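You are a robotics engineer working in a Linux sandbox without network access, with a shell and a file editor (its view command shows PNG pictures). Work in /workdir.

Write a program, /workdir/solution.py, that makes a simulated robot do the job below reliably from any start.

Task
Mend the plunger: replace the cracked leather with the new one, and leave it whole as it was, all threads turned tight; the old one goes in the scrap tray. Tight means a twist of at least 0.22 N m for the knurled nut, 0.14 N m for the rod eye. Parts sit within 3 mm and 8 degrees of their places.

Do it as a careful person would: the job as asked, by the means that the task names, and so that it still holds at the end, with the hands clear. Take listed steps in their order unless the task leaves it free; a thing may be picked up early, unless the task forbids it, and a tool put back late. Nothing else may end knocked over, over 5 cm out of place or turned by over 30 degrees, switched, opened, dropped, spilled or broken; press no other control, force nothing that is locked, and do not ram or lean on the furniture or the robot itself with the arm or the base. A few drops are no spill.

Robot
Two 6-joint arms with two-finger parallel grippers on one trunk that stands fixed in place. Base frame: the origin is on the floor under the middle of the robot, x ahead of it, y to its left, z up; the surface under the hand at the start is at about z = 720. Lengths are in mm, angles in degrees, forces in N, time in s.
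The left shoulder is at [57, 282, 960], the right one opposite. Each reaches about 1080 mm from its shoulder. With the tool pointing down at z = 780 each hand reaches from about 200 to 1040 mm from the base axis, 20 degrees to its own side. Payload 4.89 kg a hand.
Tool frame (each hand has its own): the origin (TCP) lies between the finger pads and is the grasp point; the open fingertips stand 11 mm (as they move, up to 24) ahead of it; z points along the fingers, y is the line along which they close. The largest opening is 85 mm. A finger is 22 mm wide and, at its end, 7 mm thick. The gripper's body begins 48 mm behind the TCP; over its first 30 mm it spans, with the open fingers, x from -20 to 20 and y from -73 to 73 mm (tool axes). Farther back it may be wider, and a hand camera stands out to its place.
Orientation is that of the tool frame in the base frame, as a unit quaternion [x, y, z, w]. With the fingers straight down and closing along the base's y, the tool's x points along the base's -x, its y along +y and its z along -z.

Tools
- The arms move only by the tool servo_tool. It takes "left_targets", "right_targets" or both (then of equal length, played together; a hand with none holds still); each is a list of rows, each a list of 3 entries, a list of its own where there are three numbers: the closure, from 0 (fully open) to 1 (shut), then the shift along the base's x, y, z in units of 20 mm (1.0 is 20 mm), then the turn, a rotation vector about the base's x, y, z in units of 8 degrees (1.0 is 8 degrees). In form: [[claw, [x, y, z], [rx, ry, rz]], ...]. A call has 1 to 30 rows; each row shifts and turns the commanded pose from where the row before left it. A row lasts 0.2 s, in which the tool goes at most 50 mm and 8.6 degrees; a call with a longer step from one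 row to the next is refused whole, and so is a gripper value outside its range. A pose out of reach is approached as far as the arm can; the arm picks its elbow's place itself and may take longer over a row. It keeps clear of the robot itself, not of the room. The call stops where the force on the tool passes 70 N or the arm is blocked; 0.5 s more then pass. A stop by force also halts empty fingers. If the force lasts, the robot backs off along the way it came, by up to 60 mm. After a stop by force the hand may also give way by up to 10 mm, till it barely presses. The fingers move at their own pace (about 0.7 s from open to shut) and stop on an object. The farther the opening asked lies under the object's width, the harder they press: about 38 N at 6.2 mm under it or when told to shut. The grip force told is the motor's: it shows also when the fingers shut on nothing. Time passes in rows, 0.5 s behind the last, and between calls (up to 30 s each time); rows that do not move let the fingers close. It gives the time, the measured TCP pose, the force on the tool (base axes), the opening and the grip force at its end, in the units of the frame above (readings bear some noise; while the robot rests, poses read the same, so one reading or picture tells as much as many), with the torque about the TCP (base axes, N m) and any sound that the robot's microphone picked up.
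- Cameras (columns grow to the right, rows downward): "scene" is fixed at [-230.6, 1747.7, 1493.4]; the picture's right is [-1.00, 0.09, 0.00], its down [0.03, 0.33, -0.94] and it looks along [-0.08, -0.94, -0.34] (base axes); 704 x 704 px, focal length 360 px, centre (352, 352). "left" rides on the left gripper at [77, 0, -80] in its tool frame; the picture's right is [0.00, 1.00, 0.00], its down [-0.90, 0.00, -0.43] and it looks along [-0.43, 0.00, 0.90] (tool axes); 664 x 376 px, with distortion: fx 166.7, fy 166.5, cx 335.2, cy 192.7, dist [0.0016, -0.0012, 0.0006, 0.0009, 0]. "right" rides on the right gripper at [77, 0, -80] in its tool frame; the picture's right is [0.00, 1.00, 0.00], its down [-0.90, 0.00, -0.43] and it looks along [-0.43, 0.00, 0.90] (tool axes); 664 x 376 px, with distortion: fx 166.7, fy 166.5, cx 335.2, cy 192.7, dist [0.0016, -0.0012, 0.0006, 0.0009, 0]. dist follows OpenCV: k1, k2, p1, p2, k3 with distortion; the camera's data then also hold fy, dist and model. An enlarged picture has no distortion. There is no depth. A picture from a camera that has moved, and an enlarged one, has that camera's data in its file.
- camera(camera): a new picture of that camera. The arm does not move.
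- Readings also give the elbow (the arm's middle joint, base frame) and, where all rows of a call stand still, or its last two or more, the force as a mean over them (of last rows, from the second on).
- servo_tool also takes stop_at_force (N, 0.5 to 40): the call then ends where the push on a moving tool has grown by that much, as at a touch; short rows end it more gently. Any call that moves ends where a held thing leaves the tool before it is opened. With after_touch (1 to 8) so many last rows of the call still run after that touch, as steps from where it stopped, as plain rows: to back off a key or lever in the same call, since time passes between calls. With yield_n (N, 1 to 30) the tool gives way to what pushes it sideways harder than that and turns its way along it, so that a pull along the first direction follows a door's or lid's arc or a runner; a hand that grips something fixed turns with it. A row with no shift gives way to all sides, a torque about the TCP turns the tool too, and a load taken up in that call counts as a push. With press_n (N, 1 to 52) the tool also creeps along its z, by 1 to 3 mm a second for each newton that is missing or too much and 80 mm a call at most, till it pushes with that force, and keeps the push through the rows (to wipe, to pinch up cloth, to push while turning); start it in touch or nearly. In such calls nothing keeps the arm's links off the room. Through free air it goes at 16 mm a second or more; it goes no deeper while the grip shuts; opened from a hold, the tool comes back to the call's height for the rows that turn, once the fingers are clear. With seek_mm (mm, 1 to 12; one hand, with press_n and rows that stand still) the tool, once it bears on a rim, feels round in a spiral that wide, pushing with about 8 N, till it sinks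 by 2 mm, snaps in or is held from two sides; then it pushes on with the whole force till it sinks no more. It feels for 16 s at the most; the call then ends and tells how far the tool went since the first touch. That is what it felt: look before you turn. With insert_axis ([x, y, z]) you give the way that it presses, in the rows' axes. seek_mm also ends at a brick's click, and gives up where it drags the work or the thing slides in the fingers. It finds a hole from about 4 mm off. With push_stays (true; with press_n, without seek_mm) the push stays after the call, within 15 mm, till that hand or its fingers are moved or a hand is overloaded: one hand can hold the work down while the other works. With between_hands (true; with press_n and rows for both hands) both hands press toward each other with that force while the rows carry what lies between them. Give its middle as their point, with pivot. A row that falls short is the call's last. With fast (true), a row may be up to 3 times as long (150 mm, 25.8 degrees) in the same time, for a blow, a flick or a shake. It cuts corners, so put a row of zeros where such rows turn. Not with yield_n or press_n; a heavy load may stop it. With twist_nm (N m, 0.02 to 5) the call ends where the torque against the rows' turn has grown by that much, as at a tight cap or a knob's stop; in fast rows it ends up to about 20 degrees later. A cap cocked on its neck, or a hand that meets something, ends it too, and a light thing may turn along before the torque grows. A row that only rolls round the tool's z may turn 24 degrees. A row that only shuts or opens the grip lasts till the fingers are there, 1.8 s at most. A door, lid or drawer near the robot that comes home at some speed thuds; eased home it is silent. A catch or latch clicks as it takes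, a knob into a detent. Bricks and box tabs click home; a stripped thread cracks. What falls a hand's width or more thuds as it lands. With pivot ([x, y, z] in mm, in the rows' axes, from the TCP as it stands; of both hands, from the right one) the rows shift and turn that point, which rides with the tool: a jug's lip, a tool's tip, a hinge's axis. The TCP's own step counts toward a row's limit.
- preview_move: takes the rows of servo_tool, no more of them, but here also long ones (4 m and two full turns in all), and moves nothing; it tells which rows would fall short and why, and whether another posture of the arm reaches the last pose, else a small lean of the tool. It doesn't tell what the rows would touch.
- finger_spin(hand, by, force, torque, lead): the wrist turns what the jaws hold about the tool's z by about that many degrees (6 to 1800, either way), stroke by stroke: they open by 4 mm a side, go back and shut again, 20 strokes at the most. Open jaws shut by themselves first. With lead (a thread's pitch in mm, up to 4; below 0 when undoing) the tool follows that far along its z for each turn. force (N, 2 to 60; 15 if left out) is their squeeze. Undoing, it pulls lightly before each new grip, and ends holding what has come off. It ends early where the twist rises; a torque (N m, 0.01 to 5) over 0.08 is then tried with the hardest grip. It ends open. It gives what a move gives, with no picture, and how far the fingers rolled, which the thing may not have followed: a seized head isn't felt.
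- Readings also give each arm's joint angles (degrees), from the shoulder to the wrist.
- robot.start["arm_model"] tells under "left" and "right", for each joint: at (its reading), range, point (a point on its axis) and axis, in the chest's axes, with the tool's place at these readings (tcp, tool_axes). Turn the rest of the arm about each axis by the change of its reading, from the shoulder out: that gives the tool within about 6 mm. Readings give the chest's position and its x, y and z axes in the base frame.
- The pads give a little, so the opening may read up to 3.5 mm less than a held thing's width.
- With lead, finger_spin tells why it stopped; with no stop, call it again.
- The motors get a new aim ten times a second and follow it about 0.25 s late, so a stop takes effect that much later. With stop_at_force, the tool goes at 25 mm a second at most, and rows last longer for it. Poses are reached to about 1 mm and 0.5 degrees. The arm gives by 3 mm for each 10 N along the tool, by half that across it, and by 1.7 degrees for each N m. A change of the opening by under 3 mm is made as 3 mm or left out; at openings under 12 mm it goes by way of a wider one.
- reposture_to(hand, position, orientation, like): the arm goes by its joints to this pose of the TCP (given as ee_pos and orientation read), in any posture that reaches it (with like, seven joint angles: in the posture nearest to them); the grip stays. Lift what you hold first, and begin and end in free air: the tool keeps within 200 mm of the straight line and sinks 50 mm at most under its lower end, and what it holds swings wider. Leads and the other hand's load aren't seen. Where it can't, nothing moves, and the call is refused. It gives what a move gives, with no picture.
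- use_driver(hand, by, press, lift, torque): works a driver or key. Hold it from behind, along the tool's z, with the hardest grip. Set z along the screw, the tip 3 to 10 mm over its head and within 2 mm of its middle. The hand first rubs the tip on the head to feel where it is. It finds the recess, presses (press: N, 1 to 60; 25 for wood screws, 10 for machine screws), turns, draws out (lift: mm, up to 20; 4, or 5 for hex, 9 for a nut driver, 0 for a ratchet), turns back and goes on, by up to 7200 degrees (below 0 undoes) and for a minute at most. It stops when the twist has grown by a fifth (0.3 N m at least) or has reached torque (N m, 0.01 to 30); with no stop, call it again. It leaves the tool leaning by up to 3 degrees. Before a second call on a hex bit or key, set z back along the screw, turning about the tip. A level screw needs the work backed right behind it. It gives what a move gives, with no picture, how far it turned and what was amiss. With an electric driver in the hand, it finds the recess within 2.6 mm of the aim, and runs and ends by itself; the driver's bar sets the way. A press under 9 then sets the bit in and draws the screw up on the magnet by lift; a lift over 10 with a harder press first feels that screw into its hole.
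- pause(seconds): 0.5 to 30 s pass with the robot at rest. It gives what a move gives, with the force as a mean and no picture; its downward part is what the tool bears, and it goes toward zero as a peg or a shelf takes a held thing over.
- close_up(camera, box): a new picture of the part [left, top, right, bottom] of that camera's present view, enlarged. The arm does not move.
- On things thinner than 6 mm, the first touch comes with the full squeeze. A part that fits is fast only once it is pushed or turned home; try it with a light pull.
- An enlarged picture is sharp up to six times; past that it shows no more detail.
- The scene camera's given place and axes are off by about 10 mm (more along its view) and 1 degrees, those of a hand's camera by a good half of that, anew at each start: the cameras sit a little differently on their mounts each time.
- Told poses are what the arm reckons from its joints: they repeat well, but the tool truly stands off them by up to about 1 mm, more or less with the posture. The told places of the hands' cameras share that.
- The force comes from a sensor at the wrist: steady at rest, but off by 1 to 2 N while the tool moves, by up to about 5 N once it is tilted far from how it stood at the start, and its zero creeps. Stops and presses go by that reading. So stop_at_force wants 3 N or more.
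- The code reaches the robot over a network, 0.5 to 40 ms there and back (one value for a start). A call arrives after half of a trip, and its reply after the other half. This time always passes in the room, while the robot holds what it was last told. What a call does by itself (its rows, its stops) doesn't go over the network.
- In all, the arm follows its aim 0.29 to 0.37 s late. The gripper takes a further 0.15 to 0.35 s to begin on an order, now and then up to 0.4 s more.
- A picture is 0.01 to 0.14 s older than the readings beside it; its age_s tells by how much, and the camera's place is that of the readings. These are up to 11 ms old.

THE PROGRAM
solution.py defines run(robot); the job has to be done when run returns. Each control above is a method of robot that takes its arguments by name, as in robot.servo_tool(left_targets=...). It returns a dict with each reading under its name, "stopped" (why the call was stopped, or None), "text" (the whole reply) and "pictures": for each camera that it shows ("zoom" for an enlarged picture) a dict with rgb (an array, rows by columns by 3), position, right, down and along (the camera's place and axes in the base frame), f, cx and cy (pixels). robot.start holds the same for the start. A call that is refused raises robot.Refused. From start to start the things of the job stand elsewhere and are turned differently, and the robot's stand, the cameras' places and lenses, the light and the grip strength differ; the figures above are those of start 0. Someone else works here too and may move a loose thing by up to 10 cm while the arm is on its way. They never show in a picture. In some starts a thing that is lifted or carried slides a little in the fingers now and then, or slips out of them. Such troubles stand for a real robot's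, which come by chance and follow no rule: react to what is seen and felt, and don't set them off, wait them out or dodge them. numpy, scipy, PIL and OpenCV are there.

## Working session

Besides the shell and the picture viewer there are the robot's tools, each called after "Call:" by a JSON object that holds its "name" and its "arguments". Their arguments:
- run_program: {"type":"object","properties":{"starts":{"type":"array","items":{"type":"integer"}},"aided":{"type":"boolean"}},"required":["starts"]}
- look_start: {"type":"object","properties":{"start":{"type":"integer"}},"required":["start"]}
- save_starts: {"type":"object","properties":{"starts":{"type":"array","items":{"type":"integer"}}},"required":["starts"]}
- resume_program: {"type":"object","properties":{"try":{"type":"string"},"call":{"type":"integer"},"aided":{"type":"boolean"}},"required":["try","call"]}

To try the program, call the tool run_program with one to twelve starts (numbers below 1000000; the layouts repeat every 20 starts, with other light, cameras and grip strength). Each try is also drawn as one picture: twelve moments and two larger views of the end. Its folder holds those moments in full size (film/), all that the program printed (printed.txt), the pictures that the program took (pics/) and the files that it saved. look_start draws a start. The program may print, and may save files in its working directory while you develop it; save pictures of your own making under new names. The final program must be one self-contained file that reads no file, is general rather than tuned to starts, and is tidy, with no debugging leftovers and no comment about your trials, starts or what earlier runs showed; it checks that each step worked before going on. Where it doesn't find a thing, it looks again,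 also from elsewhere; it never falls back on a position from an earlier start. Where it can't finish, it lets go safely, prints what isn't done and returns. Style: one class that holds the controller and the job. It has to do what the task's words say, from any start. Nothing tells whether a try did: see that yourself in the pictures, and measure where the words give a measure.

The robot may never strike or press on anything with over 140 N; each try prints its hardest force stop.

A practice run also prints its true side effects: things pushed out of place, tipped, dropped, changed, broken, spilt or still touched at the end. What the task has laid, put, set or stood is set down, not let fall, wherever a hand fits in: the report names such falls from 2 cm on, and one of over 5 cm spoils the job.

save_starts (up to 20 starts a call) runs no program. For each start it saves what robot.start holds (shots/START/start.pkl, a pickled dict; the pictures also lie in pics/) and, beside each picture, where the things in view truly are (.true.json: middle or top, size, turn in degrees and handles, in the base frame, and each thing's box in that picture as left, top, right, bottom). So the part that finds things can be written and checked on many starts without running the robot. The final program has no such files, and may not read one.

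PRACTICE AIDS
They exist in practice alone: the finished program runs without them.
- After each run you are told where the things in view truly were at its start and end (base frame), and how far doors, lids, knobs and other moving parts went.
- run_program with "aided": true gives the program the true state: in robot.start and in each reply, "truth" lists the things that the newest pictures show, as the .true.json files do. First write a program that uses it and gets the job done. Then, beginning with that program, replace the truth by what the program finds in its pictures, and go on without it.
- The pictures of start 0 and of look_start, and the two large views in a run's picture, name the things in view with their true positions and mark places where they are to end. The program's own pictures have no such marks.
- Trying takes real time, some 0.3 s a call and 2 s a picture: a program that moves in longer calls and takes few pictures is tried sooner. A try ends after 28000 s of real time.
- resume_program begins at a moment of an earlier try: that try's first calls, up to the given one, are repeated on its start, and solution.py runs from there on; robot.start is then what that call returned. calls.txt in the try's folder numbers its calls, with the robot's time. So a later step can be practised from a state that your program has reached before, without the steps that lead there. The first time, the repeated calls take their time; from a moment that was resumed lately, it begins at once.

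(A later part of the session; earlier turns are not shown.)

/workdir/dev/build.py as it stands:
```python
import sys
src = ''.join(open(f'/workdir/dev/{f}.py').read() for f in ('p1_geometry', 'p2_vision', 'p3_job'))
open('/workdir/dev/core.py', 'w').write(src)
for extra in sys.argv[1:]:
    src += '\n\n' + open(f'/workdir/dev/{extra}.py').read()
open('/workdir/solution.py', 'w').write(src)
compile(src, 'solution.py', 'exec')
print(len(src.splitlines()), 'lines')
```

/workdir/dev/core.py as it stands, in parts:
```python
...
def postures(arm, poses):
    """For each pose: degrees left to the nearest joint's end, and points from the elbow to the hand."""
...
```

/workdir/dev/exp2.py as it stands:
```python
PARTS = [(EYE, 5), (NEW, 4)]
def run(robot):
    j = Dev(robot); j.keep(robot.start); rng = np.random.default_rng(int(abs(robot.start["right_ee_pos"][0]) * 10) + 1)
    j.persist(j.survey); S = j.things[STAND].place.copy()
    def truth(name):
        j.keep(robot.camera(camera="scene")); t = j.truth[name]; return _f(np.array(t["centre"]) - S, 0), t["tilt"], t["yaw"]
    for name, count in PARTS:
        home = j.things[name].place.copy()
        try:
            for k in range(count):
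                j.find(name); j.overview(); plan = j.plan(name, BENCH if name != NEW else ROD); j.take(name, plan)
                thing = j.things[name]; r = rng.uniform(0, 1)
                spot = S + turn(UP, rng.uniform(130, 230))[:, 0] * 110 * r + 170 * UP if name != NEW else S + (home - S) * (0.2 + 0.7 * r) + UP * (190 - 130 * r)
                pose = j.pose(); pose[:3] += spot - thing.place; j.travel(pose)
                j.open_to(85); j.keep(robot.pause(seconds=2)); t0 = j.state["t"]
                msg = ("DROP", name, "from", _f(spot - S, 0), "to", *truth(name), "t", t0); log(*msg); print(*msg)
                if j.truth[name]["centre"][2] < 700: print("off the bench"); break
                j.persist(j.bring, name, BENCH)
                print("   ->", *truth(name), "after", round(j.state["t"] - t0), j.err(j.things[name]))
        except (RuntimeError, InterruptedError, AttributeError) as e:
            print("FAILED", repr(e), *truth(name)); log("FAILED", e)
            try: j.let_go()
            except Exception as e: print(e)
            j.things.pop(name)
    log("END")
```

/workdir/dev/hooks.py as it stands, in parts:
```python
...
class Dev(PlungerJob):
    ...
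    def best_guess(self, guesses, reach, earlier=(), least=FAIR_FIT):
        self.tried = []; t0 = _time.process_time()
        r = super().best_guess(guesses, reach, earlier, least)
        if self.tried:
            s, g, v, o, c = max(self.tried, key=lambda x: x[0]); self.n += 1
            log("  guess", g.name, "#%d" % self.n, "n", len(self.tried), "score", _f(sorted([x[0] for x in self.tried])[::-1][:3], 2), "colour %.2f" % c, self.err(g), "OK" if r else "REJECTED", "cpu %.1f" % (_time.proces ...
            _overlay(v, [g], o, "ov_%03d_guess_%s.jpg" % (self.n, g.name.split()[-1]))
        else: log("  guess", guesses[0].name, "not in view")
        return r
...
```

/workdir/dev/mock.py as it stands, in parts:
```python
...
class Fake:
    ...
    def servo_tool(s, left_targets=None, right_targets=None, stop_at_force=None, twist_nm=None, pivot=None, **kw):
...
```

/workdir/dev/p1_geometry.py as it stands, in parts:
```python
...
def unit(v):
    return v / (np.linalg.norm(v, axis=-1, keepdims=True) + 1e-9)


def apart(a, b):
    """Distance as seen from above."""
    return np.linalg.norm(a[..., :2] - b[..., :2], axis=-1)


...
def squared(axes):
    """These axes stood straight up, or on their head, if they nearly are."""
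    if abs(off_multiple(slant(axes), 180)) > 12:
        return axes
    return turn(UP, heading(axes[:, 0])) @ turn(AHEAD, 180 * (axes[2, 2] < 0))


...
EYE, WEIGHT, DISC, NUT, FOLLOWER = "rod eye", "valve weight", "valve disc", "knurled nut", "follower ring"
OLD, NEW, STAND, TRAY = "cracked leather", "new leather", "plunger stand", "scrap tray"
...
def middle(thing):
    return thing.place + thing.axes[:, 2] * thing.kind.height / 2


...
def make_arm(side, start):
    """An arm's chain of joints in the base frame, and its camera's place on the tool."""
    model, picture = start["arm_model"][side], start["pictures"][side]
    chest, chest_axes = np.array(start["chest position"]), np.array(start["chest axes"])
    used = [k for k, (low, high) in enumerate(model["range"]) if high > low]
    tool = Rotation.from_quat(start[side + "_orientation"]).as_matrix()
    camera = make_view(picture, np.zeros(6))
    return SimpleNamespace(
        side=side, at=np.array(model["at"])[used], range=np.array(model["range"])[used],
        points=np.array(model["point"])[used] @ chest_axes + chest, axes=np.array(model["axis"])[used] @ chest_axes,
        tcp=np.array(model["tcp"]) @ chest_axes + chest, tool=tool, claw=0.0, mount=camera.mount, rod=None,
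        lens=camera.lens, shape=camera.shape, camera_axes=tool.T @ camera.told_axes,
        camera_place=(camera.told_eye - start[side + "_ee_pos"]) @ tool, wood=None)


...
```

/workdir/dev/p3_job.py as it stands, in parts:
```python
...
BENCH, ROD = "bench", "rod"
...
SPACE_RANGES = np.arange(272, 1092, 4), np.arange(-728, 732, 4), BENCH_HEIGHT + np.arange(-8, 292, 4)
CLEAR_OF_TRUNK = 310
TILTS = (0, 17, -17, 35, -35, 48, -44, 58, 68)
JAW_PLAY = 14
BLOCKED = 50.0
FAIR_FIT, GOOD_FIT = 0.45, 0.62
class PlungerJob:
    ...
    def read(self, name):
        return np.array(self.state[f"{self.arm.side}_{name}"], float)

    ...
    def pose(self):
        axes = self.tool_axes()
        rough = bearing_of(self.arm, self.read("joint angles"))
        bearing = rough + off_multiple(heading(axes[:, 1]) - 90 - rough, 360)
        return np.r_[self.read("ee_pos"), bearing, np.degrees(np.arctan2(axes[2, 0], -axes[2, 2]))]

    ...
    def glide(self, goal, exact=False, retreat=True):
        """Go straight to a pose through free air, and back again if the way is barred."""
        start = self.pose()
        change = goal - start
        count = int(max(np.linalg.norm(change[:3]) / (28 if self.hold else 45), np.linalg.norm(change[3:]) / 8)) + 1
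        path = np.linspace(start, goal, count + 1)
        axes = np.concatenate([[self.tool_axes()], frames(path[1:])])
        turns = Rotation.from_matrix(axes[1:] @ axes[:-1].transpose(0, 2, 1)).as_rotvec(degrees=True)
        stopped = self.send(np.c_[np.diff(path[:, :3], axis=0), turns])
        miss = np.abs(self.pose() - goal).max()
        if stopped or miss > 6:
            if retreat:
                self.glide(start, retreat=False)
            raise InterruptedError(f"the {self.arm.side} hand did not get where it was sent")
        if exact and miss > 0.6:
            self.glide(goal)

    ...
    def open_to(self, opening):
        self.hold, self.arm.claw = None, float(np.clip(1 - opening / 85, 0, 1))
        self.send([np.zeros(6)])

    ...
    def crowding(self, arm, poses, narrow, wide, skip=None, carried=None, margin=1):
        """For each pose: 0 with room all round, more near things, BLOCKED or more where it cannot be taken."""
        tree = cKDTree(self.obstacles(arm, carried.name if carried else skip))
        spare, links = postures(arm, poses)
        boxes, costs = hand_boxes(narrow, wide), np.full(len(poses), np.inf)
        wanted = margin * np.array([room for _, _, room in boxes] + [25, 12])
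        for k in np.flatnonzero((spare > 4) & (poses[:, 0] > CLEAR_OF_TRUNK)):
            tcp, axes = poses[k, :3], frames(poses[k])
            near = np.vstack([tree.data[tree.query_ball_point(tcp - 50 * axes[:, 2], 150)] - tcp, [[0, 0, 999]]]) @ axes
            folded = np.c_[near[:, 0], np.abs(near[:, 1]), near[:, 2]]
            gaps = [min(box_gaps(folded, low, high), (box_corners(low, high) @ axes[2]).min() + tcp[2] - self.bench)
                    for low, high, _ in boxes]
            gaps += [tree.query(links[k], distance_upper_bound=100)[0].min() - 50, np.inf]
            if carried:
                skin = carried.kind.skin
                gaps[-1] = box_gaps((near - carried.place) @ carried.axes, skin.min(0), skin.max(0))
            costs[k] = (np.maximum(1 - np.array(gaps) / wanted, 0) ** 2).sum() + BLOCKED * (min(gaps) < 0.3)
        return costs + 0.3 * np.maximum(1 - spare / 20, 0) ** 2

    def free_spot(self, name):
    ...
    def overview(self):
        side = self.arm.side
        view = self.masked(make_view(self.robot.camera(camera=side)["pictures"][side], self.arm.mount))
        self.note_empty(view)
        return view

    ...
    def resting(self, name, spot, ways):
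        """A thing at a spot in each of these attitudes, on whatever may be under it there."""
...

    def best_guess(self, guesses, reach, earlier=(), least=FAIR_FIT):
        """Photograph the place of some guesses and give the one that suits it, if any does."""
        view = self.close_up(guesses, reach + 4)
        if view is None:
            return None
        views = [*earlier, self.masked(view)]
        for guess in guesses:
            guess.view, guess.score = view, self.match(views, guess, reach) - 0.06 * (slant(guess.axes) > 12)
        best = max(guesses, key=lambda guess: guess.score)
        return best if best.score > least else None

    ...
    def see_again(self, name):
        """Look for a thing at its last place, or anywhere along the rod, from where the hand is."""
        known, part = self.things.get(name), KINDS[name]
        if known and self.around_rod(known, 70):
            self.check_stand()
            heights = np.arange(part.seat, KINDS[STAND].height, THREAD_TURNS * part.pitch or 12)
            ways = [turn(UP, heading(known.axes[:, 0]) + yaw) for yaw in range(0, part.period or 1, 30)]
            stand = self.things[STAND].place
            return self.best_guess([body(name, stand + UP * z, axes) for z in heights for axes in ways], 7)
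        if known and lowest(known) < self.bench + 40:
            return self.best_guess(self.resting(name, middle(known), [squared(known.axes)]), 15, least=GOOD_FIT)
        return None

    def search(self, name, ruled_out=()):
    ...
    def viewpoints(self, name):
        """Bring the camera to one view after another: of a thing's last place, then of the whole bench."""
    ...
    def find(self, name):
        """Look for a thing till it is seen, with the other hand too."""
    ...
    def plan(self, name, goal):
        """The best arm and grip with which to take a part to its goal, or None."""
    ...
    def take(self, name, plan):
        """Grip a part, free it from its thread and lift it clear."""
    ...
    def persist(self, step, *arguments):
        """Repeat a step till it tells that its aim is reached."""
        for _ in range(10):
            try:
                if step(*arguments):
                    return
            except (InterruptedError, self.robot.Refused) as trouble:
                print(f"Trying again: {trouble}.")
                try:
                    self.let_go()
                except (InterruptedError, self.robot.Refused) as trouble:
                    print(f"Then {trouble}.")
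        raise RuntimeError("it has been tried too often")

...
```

```bash
cd /workdir; cat > dev/t16.py <<'E'
import sys; sys.path.insert(0,'dev')
import numpy as np, mock; C=mock.C
r=mock.Fake(19,19); a=r.arms['right']; print(a.range.T)
for z in (830,805,780,745):
    s,l=C.postures(a,np.array([[417.7,-176,z,167,58]])); print(z,s.round(1),C.postures.joints.round(1), l[0,[7,10,12,14]].round().tolist())
E
python3 dev/t16.py; grep -h "glide>glide\|take>glide" runs/018_start19/log.txt | cut -c1-400 | sed -n 12,14p; awk '$1>235 && $1<262' runs/018_start19/log.txt | cut -c1-200 | grep -v "guess\|let_go" | head -14
```

```text
[[-170.  -95.    2.  -66. -170. -175.]
 [ 170.  112.  164.  273.  170.  175.]]
830 [6.3] [[  37.5   42.1  145.7  233.3  130.8 -147.3]] [[239.0, -273.0, 887.0], [162.0, -173.0, 887.0], [218.0, -130.0, 958.0], [300.0, -149.0, 905.0]]
805 [7.6] [[  37.5   47.9  144.4  237.8  130.8 -147.3]] [[239.0, -273.0, 862.0], [162.0, -173.0, 862.0], [218.0, -130.0, 933.0], [300.0, -149.0, 880.0]]
780 [9.2] [[  37.5   53.4  142.8  241.7  130.8 -147.3]] [[239.0, -273.0, 837.0], [162.0, -173.0, 837.0], [218.0, -130.0, 908.0], [300.0, -149.0, 855.0]]
745 [11.9] [[  37.5   60.6  140.1  246.2  130.8 -147.3]] [[239.0, -273.0, 802.0], [162.0, -173.0, 802.0], [218.0, -130.0, 873.0], [300.0, -149.0, 820.0]]
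 244.2     glide>glide r 1 [0.7, -0.4, -4.8, 0.4, -0.3, 0.2] -> [417.0, -175.6, 802.9, 166.0, 57.8] F [0.8, -1.6, -0.8] M [0.2, 0.0, 0.25] op 48.8 0.0 
 253.3     take>glide r 1 [-0.8, 0.1, -9.0, -0.2, 0.1, 0.2] -> [418.1, -176.9, 805.8, 167.4, 58.1] F [-0.3, 0.2, 0.1] M [-0.01, 0.01, -0.02] op 48.4 0.1 
 254.2     glide>glide r 1 [0.2, 0.0, 1.2, -0.2, 0.0, 0.0] -> [417.9, -176.6, 806.9, 167.4, 58.1] F [0.3, 0.0, 0.3] M [0.01, 0.07, -0.02] op 48.4 0.0 
 235.6 PLAN rod eye bench ('right', [0.82, 167.53, 58.0, -43.65]) cpu 0.3
 237.0     travel>glide r 1 [0.2, -0.7, -9.9, 0.3, 0.2, 1.2] -> [417.5, -177.2, 807.8, 167.3, 58.1] F [0.5, -1.4, -0.7] M [0.19, -0.02, 0.24] op 48.8 0.1 
 238.1     take>glide r 1 [0.1, 0.4, -9.8, -0.2, 0.2, 0.3] -> [417.8, -177.1, 805.7, 167.4, 58.1] F [0.8, -1.3, -0.3] M [0.19, 0.04, 0.21] op 48.8 0.1 
 238.9     glide>glide r 1 [-0.3, -0.1, 2.1, -0.3, 0.1, -0.2] -> [417.4, -177.1, 808.1, 167.4, 58.1] F [0.5, -1.7, -1.2] M [0.2, -0.07, 0.25] op 48.8 0.0 
 238.9 TROUBLE the right hand did not get where it was sent []
 240.8 PLAN rod eye bench ('right', [0.82, 166.07, 58.0, -43.65]) cpu 0.4
 242.3     travel>glide r 1 [-0.1, 1.5, -10.0, -0.3, 0.2, -1.4] -> [417.0, -175.4, 806.1, 166.4, 58.3] F [0.7, -1.7, -0.4] M [0.21, 0.05, 0.26] op 48.8 0.1 
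 243.3     take>glide r 1 [0.6, -0.7, -8.1, 0.4, 0.2, -0.3] -> [416.9, -175.7, 802.8, 165.8, 57.8] F [0.6, -1.8, -0.9] M [0.22, -0.02, 0.29] op 48.8 0.0 
 244.2     glide>glide r 1 [0.7, -0.4, -4.8, 0.4, -0.3, 0.2] -> [417.0, -175.6, 802.9, 166.0, 57.8] F [0.8, -1.6, -0.8] M [0.2, 0.0, 0.25] op 48.8 0.0 
 245.0     take>sink r 15 [0.0, 0.0, -59.6, 0.0, 0.0, 0.0] -> [417.0, -175.6, 802.9, 166.0, 57.8] F [0.7, -1.7, -0.8] M [0.2, -0.01, 0.27] op 48.8 0.0 
 247.1     grip>open_to r 1 [0.0, 0.0, 0.0, 0.0, 0.0, 0.0] -> [417.1, -175.4, 802.1, 166.0, 57.8] F [0.1, 0.5, 0.1] M [-0.02, 0.03, -0.06] op 0.0 27.7 
 248.7     grip>open_to r 1 [0.0, 0.0, 0.0, 0.0, 0.0, 0.0] -> [417.1, -175.4, 802.1, 166.0, 57.8] F [0.2, 0.4, -0.2] M [-0.03, -0.01, -0.05] op 48.4 0.1 
 248.7 TROUBLE the fingers missed the rod eye [('rod eye', [439.0, -182.0, 731.0], 102)]
 250.8 PLAN rod eye bench ('right', [0.82, 167.57, 58.0, -43.65]) cpu 0.3
```

```bash
cd /workdir; python3 - <<'E'
p='dev/p3_job.py'; s=open(p).read()
def rep(a,b,n=1):
    global s
    assert s.count(a)==n,(a,s.count(a)); s=s.replace(a,b)
rep('''        if stopped or miss > 6:
            if retreat:''','''        if stopped or miss > 6:
            self.arm.troubles.append(goal)
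            if retreat:''')
rep('''        for k in np.flatnonzero((spare > 4) & (poses[:, 0] > CLEAR_OF_TRUNK)):''','''        off_trunk = (poses[:, 0] > 310) & np.all((apart(links, np.zeros(2)) > 270) | (links[..., 2] > 1100), axis=1)
        for k in np.flatnonzero((spare > 4) & off_trunk):''')
rep("CLEAR_OF_TRUNK = 310\n","")
rep('''        return costs + 0.3 * np.maximum(1 - spare / 20, 0) ** 2
''','''        for pose in arm.troubles:
            costs += 1.5 * np.all(np.abs(poses - pose) < (40, 40, 80, 20, 8), axis=1)
        return costs + 0.3 * np.maximum(1 - spare / 20, 0) ** 2
''')
rep('''"""For each pose: 0 with room all round, more near things, BLOCKED or more where it cannot be taken."""''',
    '''"""For each pose: 0 with room all round, more near things or past trouble, BLOCKED or more if it is barred."""''')
rep('''                print(f"Trying again: {trouble}.")
''','''                print(f"Trying again: {trouble}.")
                self.arm.troubles.append(self.pose())
''')
rep('''        """Repeat a step till it tells that its aim is reached."""
''','''        """Repeat a step till it tells that its aim is reached."""
        for arm in self.arms:
            arm.troubles = []
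''')
rep('''            return self.best_guess(self.resting(name, middle(known), [squared(known.axes)]), 15, least=GOOD_FIT)
        return None
''','''            found = self.best_guess(self.resting(name, middle(known), [squared(known.axes)]), 10)
            if found and found.score > GOOD_FIT and apart(middle(found), middle(known)) < 6:
                return found
        return None
''')
rep("def best_guess(self, guesses, reach, earlier=(), least=FAIR_FIT):","def best_guess(self, guesses, reach, earlier=()):")
rep("return best if best.score > least else None","return best if best.score > FAIR_FIT else None")
open(p,'w').write(s)
p='dev/p1_geometry.py'; s=open(p).read()
rep("@ tool, wood=None)","@ tool, wood=None, troubles=[])")
open(p,'w').write(s)
p='dev/hooks.py'; s=open(p).read()
rep(", least=FAIR_FIT):","):"); rep("earlier, least)","earlier)")
open(p,'w').write(s)
p='dev/exp2.py'; s=open(p).read()
rep("j.find(name); j.overview(); plan = j.plan(name, BENCH if name != NEW else ROD); j.take(name, plan)","""j.find(name)
                for _ in chain([None], j.viewpoints(name)):
                    j.overview(); plan = j.plan(name, BENCH)
                    if plan: break
                j.take(name, plan)""")
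rep("PARTS = [(EYE, 5), (NEW, 4)]","PARTS = [(NEW, 6)]")
rep("j.open_to(85);","j.state = robot.servo_tool(**{j.arm.side + '_targets': [[0.0, (unit(S - home) * 1.2 * (k % 2)).tolist(), [0, 0, 0]]] * 3}) if name == NEW and r > 0.4 else j.state; j.open_to(85);")
open(p,'w').write(s)
E
python3 dev/build.py hooks exp2; timeout 300 python3 dev/mock.py 3 2>&1 | tail -3
```

```text
1458 lines
The plunger is mended, and the old leather lies in the scrap tray.
START 3 ok t 660 calls 324 pics 87 ring 178 real 46
```

Call:
{"name": "run_program", "arguments": {"starts": [15,19,14,2], "aided": true}}

```text
start 15: the program ran to its end; ended at 390 s after 239 calls; force stops 0; side effects: none; picture: runs/019_start15/film.png
truly, at the start (base frame, mm): new leather middle [756.0, -266.0, 740.0], turned -70.0 degrees; follower ring middle [700.0, -20.0, 794.0], turned -90.0 degrees; valve disc middle [700.0, -20.0, 829.0], turned -90.0 degrees; valve weight middle [700.0, -20.0, 844.0], turned -90.0 degrees; rod eye middle [700.0, -20.0, 887.0], turned -90.0 degrees; cracked leather middle [700.0, -20.0, 785.0], turned -90.0 degrees; scrap tin top [758.0, 285.0, 724.0], turned -119.0 degrees; leather board middle [756.0, -266.0, 725.0], turned -70.0 degrees
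truly, at the end (base frame, mm): new leather middle [561.0, -14.0, 730.0], turned 58.0 degrees; follower ring middle [700.0, -20.0, 794.0], turned -90.0 degrees; valve disc middle [700.0, -20.0, 829.0], turned -90.0 degrees; valve weight middle [700.0, -20.0, 844.0], turned -90.0 degrees; knurled nut middle [700.0, -20.0, 816.0], turned -90.0 degrees; rod eye middle [700.0, -20.0, 887.0], turned -90.0 degrees; cracked leather middle [700.0, -20.0, 785.0], turned -90.0 degrees; scrap tin top [758.0, 285.0, 724.0], turned -119.0 degrees; plunger stand middle [700.0, -20.0, 797.0], turned -90.0 degrees; leather board middle [756.0, -266.0, 725.0], turned -70.0 degrees; scrap tray middle [758.0, 285.0, 732.0], turned -119.0 degrees
DROP new leather from [37.0, -170.0, 107.0] to [33.0, -156.0, 10.0] 0 -71.0 t 55.2
   -> [33.0, -156.0, 10.0] 0 -71.0 after 10 err [-0.4, -0.4, 0.0] slant 0.0/0
DROP new leather from [43.0, -196.0, 89.0] to [146.0, -154.0, 29.0] 90 -81.0 t 85.8
   -> [-141.0, -1.0, 10.0] 0 -61.0 after 85 err [-0.1, 0.1, 0.0] slant 0.0/0
DROP new leather from [39.0, -176.0, 103.0] to [-79.0, -205.0, 10.0] 0 90.0 t 189.0
   -> [-79.0, -205.0, 10.0] 0 90.0 after 13 err [-0.3, 0.2, 0.0] slant 0.0/0
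DROP new leather from [17.0, -80.0, 171.0] to [-44.0, -212.0, 10.0] 0 45.0 t 221.5
   -> [-44.0, -212.0, 10.0] 0 45.0 after 14 err [-0.0, 0.7, 0.0] slant 0.0/0
DROP new leather from [24.0, -110.0, 150.0] to [83.0, -76.0, 10.0] 0 61.0 t 254.0
   -> [83.0, -76.0, 10.0] 0 61.0 after 15 err [0.3, -0.2, 0.0] slant 0.0/0
DROP new leather from [22.0, -98.0, 158.0] to [14.0, -85.0, 23.0] 32 56.0 t 289.5
Trying again: the fingers met something beside the new leather.
   -> [-139.0, 6.0, 10.0] 0 58.0 after 95 err [-0.5, 0.5, 0.0] slant 0.0/0

start 19: the program ran to its end; ended at 522 s after 332 calls; force stops 0; side effects: none; picture: runs/019_start19/film.png
truly, at the start (base frame, mm): new leather middle [679.0, -354.0, 740.0], turned -87.0 degrees; follower ring middle [650.0, -120.0, 794.0], turned -90.0 degrees; valve disc middle [650.0, -120.0, 829.0], turned -90.0 degrees; valve weight middle [650.0, -120.0, 844.0], turned -90.0 degrees; knurled nut middle [650.0, -120.0, 816.0], turned -90.0 degrees; rod eye middle [650.0, -120.0, 887.0], turned -90.0 degrees; cracked leather middle [650.0, -120.0, 785.0], turned -90.0 degrees; scrap tin top [689.0, 215.0, 724.0], turned -109.0 degrees; leather board middle [679.0, -354.0, 725.0], turned -87.0 degrees; pump leaflet middle [906.0, -440.0, 853.0], turned -92.0 degrees; scrap tray middle [689.0, 215.0, 732.0], turned -109.0 degrees
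truly, at the end (base frame, mm): new leather middle [658.0, -179.0, 754.0], turned -95.0 degrees; follower ring middle [650.0, -120.0, 794.0], turned -90.0 degrees; valve disc middle [650.0, -120.0, 829.0], turned -90.0 degrees; valve weight middle [650.0, -120.0, 844.0], turned -90.0 degrees; rod eye middle [650.0, -120.0, 887.0], turned -90.0 degrees; cracked leather middle [650.0, -120.0, 785.0], turned -90.0 degrees; scrap tin top [689.0, 215.0, 724.0], turned -109.0 degrees; plunger stand middle [650.0, -120.0, 797.0], turned -90.0 degrees; leather board middle [679.0, -354.0, 725.0], turned -87.0 degrees; scrap tray middle [689.0, 215.0, 732.0], turned -109.0 degrees; pump leaflet middle [906.0, -440.0, 853.0], turned -92.0 degrees
DROP new leather from [26.0, -207.0, 72.0] to [25.0, -206.0, 20.0] 0 -86.0 t 56.5
   -> [25.0, -206.0, 20.0] 0 -86.0 after 10 err [0.7, 0.6, 0.0] slant 0.0/0
DROP new leather from [13.0, -105.0, 148.0] to [55.0, -113.0, 10.0] 0 -109.0 t 85.3
   -> [55.0, -113.0, 10.0] 0 -109.0 after 18 err [0.3, 0.4, 0.0] slant 0.0/0
DROP new leather from [13.0, -101.0, 151.0] to [69.0, -124.0, 10.0] 0 -117.0 t 124.1
   -> [69.0, -124.0, 10.0] 0 -117.0 after 17 err [0.5, 0.9, 0.0] slant 0.0/0
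DROP new leather from [18.0, -145.0, 118.0] to [92.0, -151.0, 10.0] 0 -94.0 t 160.1
   -> [92.0, -151.0, 10.0] 0 -94.0 after 16 err [0.3, 1.0, 0.0] slant 0.0/0
DROP new leather from [7.0, -60.0, 182.0] to [8.0, -59.0, 34.0] 0 -95.0 t 195.9
Trying again: the fingers missed the new leather.
Trying again: the fingers missed the new leather.
Trying again: the fingers missed the new leather.
Trying again: the fingers missed the new leather.
Trying again: the fingers missed the new leather.
Trying again: the fingers missed the new leather.
Trying again: the fingers missed the new leather.
Trying again: the fingers missed the new leather.
Trying again: the fingers missed the new leather.
Trying again: the fingers missed the new leather.
FAILED RuntimeError('it has been tried too often') [8.0, -59.0, 34.0] 0 -95.0

start 14: the program ran to its end; ended at 68 s after 45 calls; force stops 0; side effects: none; picture: runs/019_start14/film.png
truly, at the start (base frame, mm): new leather middle [665.0, 286.0, 740.0], turned 81.0 degrees; follower ring middle [750.0, 70.0, 794.0], turned 90.0 degrees; valve disc middle [750.0, 70.0, 829.0], turned 90.0 degrees; valve weight middle [750.0, 70.0, 844.0], turned 90.0 degrees; knurled nut middle [750.0, 70.0, 816.0], turned 90.0 degrees; rod eye middle [750.0, 70.0, 887.0], turned 90.0 degrees; cracked leather middle [750.0, 70.0, 785.0], turned 90.0 degrees; scrap tin top [670.0, -252.0, 724.0], turned 68.0 degrees; pump leaflet middle [490.0, 390.0, 853.0], turned 90.0 degrees; scrap tray middle [670.0, -252.0, 732.0], turned 68.0 degrees; leather board middle [665.0, 286.0, 725.0], turned 81.0 degrees
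truly, at the end (base frame, mm): new leather middle [665.0, 286.0, 740.0], turned 81.0 degrees; follower ring middle [750.0, 70.0, 794.0], turned 90.0 degrees; valve disc middle [750.0, 70.0, 829.0], turned 90.0 degrees; valve weight middle [750.0, 70.0, 844.0], turned 90.0 degrees; knurled nut middle [750.0, 70.0, 816.0], turned 90.0 degrees; rod eye middle [750.0, 70.0, 887.0], turned 90.0 degrees; cracked leather middle [750.0, 70.0, 785.0], turned 90.0 degrees; scrap tin top [670.0, -252.0, 724.0], turned 68.0 degrees; leather board middle [665.0, 286.0, 725.0], turned 81.0 degrees; pump leaflet middle [490.0, 390.0, 853.0], turned 90.0 degrees; plunger stand middle [750.0, 70.0, 797.0], turned 90.0 degrees
FAILED InterruptedError('the right hand has no free way') [-85.0, 217.0, 20.0] 0 81.0

start 2: the program ran to its end; ended at 260 s after 154 calls; force stops 0; side effects: none; picture: runs/019_start2/film.png
truly, at the start (base frame, mm): new leather middle [691.0, -343.0, 740.0], turned -72.0 degrees; follower ring middle [650.0, -120.0, 794.0], turned -90.0 degrees; valve disc middle [650.0, -120.0, 829.0], turned -90.0 degrees; valve weight middle [650.0, -120.0, 844.0], turned -90.0 degrees; knurled nut middle [650.0, -120.0, 816.0], turned -90.0 degrees; rod eye middle [650.0, -120.0, 887.0], turned -90.0 degrees; cracked leather middle [650.0, -120.0, 785.0], turned -90.0 degrees; scrap tin top [676.0, 200.0, 724.0], turned -107.0 degrees; pump leaflet middle [895.0, -419.0, 853.0], turned -93.0 degrees; leather board middle [691.0, -343.0, 725.0], turned -72.0 degrees; blackcurrant jam jar middle [811.0, -798.0, 969.0], turned -174.0 degrees; scrap tray middle [676.0, 200.0, 732.0], turned -107.0 degrees
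truly, at the end (base frame, mm): new leather middle [662.0, -252.0, 730.0], turned 98.0 degrees; follower ring middle [650.0, -120.0, 794.0], turned -90.0 degrees; valve disc middle [650.0, -120.0, 829.0], turned -90.0 degrees; valve weight middle [650.0, -120.0, 844.0], turned -90.0 degrees; knurled nut middle [650.0, -120.0, 816.0], turned -90.0 degrees; rod eye middle [650.0, -120.0, 887.0], turned -90.0 degrees; cracked leather middle [650.0, -120.0, 785.0], turned -90.0 degrees; scrap tin top [676.0, 200.0, 724.0], turned -107.0 degrees; scrap tray middle [676.0, 200.0, 732.0], turned -107.0 degrees
DROP new leather from [27.0, -148.0, 110.0] to [28.0, -147.0, 121.0] 0 -73.0 t 53.0
   -> [-140.0, 2.0, 10.0] 0 135.0 after 90 err [0.6, -0.2, 0.0] slant 0.0/0
DROP new leather from [35.0, -191.0, 76.0] to [37.0, -181.0, 20.0] 0 107.0 t 162.8
   -> [37.0, -181.0, 20.0] 0 107.0 after 14 err [0.7, 0.9, 0.0] slant 0.0/0
DROP new leather from [30.0, -164.0, 98.0] to [12.0, -132.0, 10.0] 0 98.0 t 195.4
   -> [12.0, -132.0, 10.0] 0 98.0 after 12 err [-0.4, 0.3, 0.0] slant 0.0/0
FAILED AttributeError("'NoneType' object has no attribute 'arm'") [12.0, -132.0, 10.0] 0 98.0
```

```bash
cd /workdir; awk '$1>195 && $1<275' runs/019_start19/log.txt | grep -v "REJECTED\|travel>glide\|let_go" | cut -c1-215 | head -24; echo; tail -12 runs/019_start14/log.txt | cut -c1-200; echo; awk '$1>195' runs/019_start2/log.txt | grep -v '^ *[0-9.]*     ' | cut -c1-160 | head
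```

```text
 195.9     run>open_to r 1 [0.0, 0.0, 0.0, 0.0, 0.0, 0.0] -> [657.1, -178.9, 924.0, -134.9, 0.0] F [0.3, -0.4, -0.6] M [0.06, 0.03, -0.02] op 85.2 0.0 
 195.9 DROP new leather from [7.0, -60.0, 182.0] to [8.0, -59.0, 34.0] 0 -95.0 t 195.9
 204.5   guess plunger stand #41 n 1 score [0.6] colour 0.97 err [0.1, 0.6, 0.0] slant 0.0/0 OK cpu 0.1
 204.5   guess plunger stand #42 n 9 score [0.49, 0.38, 0.35] colour 0.96 err [-11.8, 0.9, 0.0] slant 0.0/0 OK cpu 1.1
 204.5   guess new leather #43 n 9 score [0.49, 0.3, 0.25] colour 0.46 err [-8.0, 59.5, 51.2] slant 0.0/0 OK cpu 0.6
 204.5 PLAN new leather bench ('right', [0.93, -45.34, -44.0, -44.0]) cpu 2.2
 211.2   guess plunger stand #44 n 1 score [0.61] colour 0.86 err [-2.4, -0.9, 0.0] slant 0.0/0 OK cpu 0.1
 214.8     take>glide r 1 [0.1, 0.3, -8.1, -0.1, 0.1, -0.4] -> [644.3, -114.3, 910.5, -45.5, -43.6] F [0.1, -1.2, -1.6] M [0.07, -0.04, 0.17] op 72.4 0.1 
 219.8     take>sink r 22 [0.0, 0.0, -92.2, 0.0, 0.0, 0.0] -> [644.4, -113.8, 818.7, -45.4, -43.6] F [0.3, -1.0, -1.9] M [0.04, -0.04, 0.14] op 72.4 0.0 
 221.1     grip>open_to r 1 [0.0, 0.0, 0.0, 0.0, 0.0, 0.0] -> [644.4, -113.9, 818.7, -45.4, -43.6] F [0.3, 0.3, 0.1] M [0.0, 0.04, -0.04] op 49.2 0.1 
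 222.3     grip>open_to r 1 [0.0, 0.0, 0.0, 0.0, 0.0, 0.0] -> [644.4, -113.9, 818.7, -45.4, -43.6] F [-0.3, 0.1, -0.1] M [-0.02, -0.04, 0.01] op 72.4 0.0 
 222.3 TROUBLE the fingers missed the new leather [('new leather', [658.0, -179.0, 754.0], 0)]
 230.5   guess plunger stand #47 n 1 score [0.58] colour 0.94 err [-1.3, 0.4, 0.0] slant 0.0/0 OK cpu 0.1
 230.5   guess plunger stand #48 n 9 score [0.49, 0.38, 0.36] colour 0.97 err [-11.6, 0.5, 0.0] slant 0.0/0 OK cpu 1.2
 230.5   guess new leather #49 n 9 score [0.47, 0.29, 0.25] colour 0.44 err [-8.0, 59.5, 50.3] slant 0.0/0 OK cpu 0.6
 230.5 PLAN new leather bench ('right', [1.08, 75.24, -44.0, -44.0]) cpu 2.2
 238.0   guess plunger stand #50 n 1 score [0.67] colour 0.83 err [0.3, -3.2, 0.0] slant 0.0/0 OK cpu 0.1
 239.0     take>glide r 1 [-0.3, -3.2, -8.7, -0.1, -0.1, 0.4] -> [647.7, -130.9, 910.6, 75.5, -43.6] F [0.4, 0.2, 3.3] M [-0.06, 0.1, -0.1] op 72.4 0.0 
 244.2     take>sink r 23 [0.0, 0.0, -93.2, 0.0, 0.0, 0.0] -> [648.5, -130.8, 817.9, 75.5, -43.6] F [-0.2, 0.7, 3.5] M [-0.12, 0.03, -0.17] op 72.4 0.0 
 245.7     grip>open_to r 1 [0.0, 0.0, 0.0, 0.0, 0.0, 0.0] -> [648.5, -130.8, 817.9, 75.5, -43.6] F [0.0, -0.4, -0.1] M [0.05, 0.01, 0.01] op 49.2 0.1 
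 247.2     grip>open_to r 1 [0.0, 0.0, 0.0, 0.0, 0.0, 0.0] -> [648.5, -130.8, 817.9, 75.5, -43.6] F [0.0, -0.4, -0.1] M [0.04, 0.01, 0.01] op 72.4 0.1 
 247.2 TROUBLE the fingers missed the new leather [('new leather', [658.0, -179.0, 754.0], 0)]
 270.6   fit calibrate plunger stand 0.71 moved [-0.2, 3.7, -0.6] err [0.1, 0.5, -0.6] slant 0.0/0 [-0.2444, -4.4167, 0.3302, -0.0182, 0.0074, 0.0129]
 270.6   fit calibrate plunger stand 0.71 moved [0.0, -0.0, -0.0] err [0.2, 0.5, -0.7] slant 0.0/0 [-0.2197, -4.5229, 0.3603, -0.0185, 0.0073, 0.0137]

  42.1   guess new leather #27 n 34 score [0.42, 0.4, 0.39] colour 0.38 err [2.4, -18.8, 19.0] slant 90.0/0 REJECTED cpu 3.0
  42.1   guess new leather #28 n 34 score [0.23, 0.23, 0.22] colour 0.38 err [-201.8, -291.8, 9.0] slant 90.0/0 REJECTED cpu 2.0
  53.8     travel>glide r 5 [-200.4, -0.5, 0.3, -0.2, -0.0, 0.2] -> [435.7, 0.3, 1045.9, -0.2, 5.2] F [0.8, 0.3, 1.1] M [-0.03, 0.09, 0.02] op 85.1 0.1 
  53.8   guess new leather #29 n 34 score [0.7, 0.6, 0.55] colour 0.36 err [8.8, 6.7, -10.0] slant 0.0/0 OK cpu 2.0
  59.5     travel>glide r 9 [200.1, 293.5, -182.3, -0.0, -10.2, 0.0] -> [635.5, 294.1, 863.2, -0.0, -5.2] F [0.2, 0.5, -0.3] M [-0.05, -0.01, 0.0] op 85.1 0.1 
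  59.5   guess new leather #30 n 36 score [0.69, 0.69, 0.54] colour 0.20 err [0.1, -1.0, 0.0] slant 0.0/0 OK cpu 4.5
  59.5   guess new leather #31 n 2 score [0.76, 0.6] colour 0.20 err [-0.2, -1.1, 0.0] slant 0.0/0 OK cpu 0.2
  59.5 PLAN new leather bench ('right', [0.53, -89.94, 35.0, 35.0]) cpu 1.2
  59.5 FAILED the right hand has no free way
  59.5 TROUBLE the right hand has no free way []
  67.5     let_go>open_to r 1 [0.0, 0.0, 0.0, 0.0, 0.0, 0.0] -> [635.8, 294.2, 863.1, -0.0, -5.2] F [0.2, -0.3, -0.2] M [0.04, 0.0, 0.01] op 85.1 0.0 
  67.5 END

 195.4 DROP new leather from [30.0, -164.0, 98.0] to [12.0, -132.0, 10.0] 0 98.0 t 195.4
 201.9   guess new leather #42 n 34 score [0.78, 0.62, 0.59] colour 0.96 err [-0.3, 0.0, 0.0] slant 0.0/0 OK cpu 2.7
 207.8   guess new leather #43 n 36 score [0.71, 0.7, 0.59] colour 0.94 err [-0.4, 0.3, 0.0] slant 0.0/0 OK cpu 5.5
 207.8   guess new leather #44 n 2 score [0.79, 0.52] colour 0.96 err [-0.4, 0.7, 0.0] slant 0.0/0 OK cpu 0.2
 207.8 PLAN new leather bench None cpu 1.6
 218.4 PLAN new leather bench None cpu 1.4
 221.3 PLAN new leather bench None cpu 1.6
 226.9 PLAN new leather bench None cpu 1.7
 235.3 PLAN new leather bench None cpu 1.9
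 241.2 PLAN new leather bench None cpu 1.7
```

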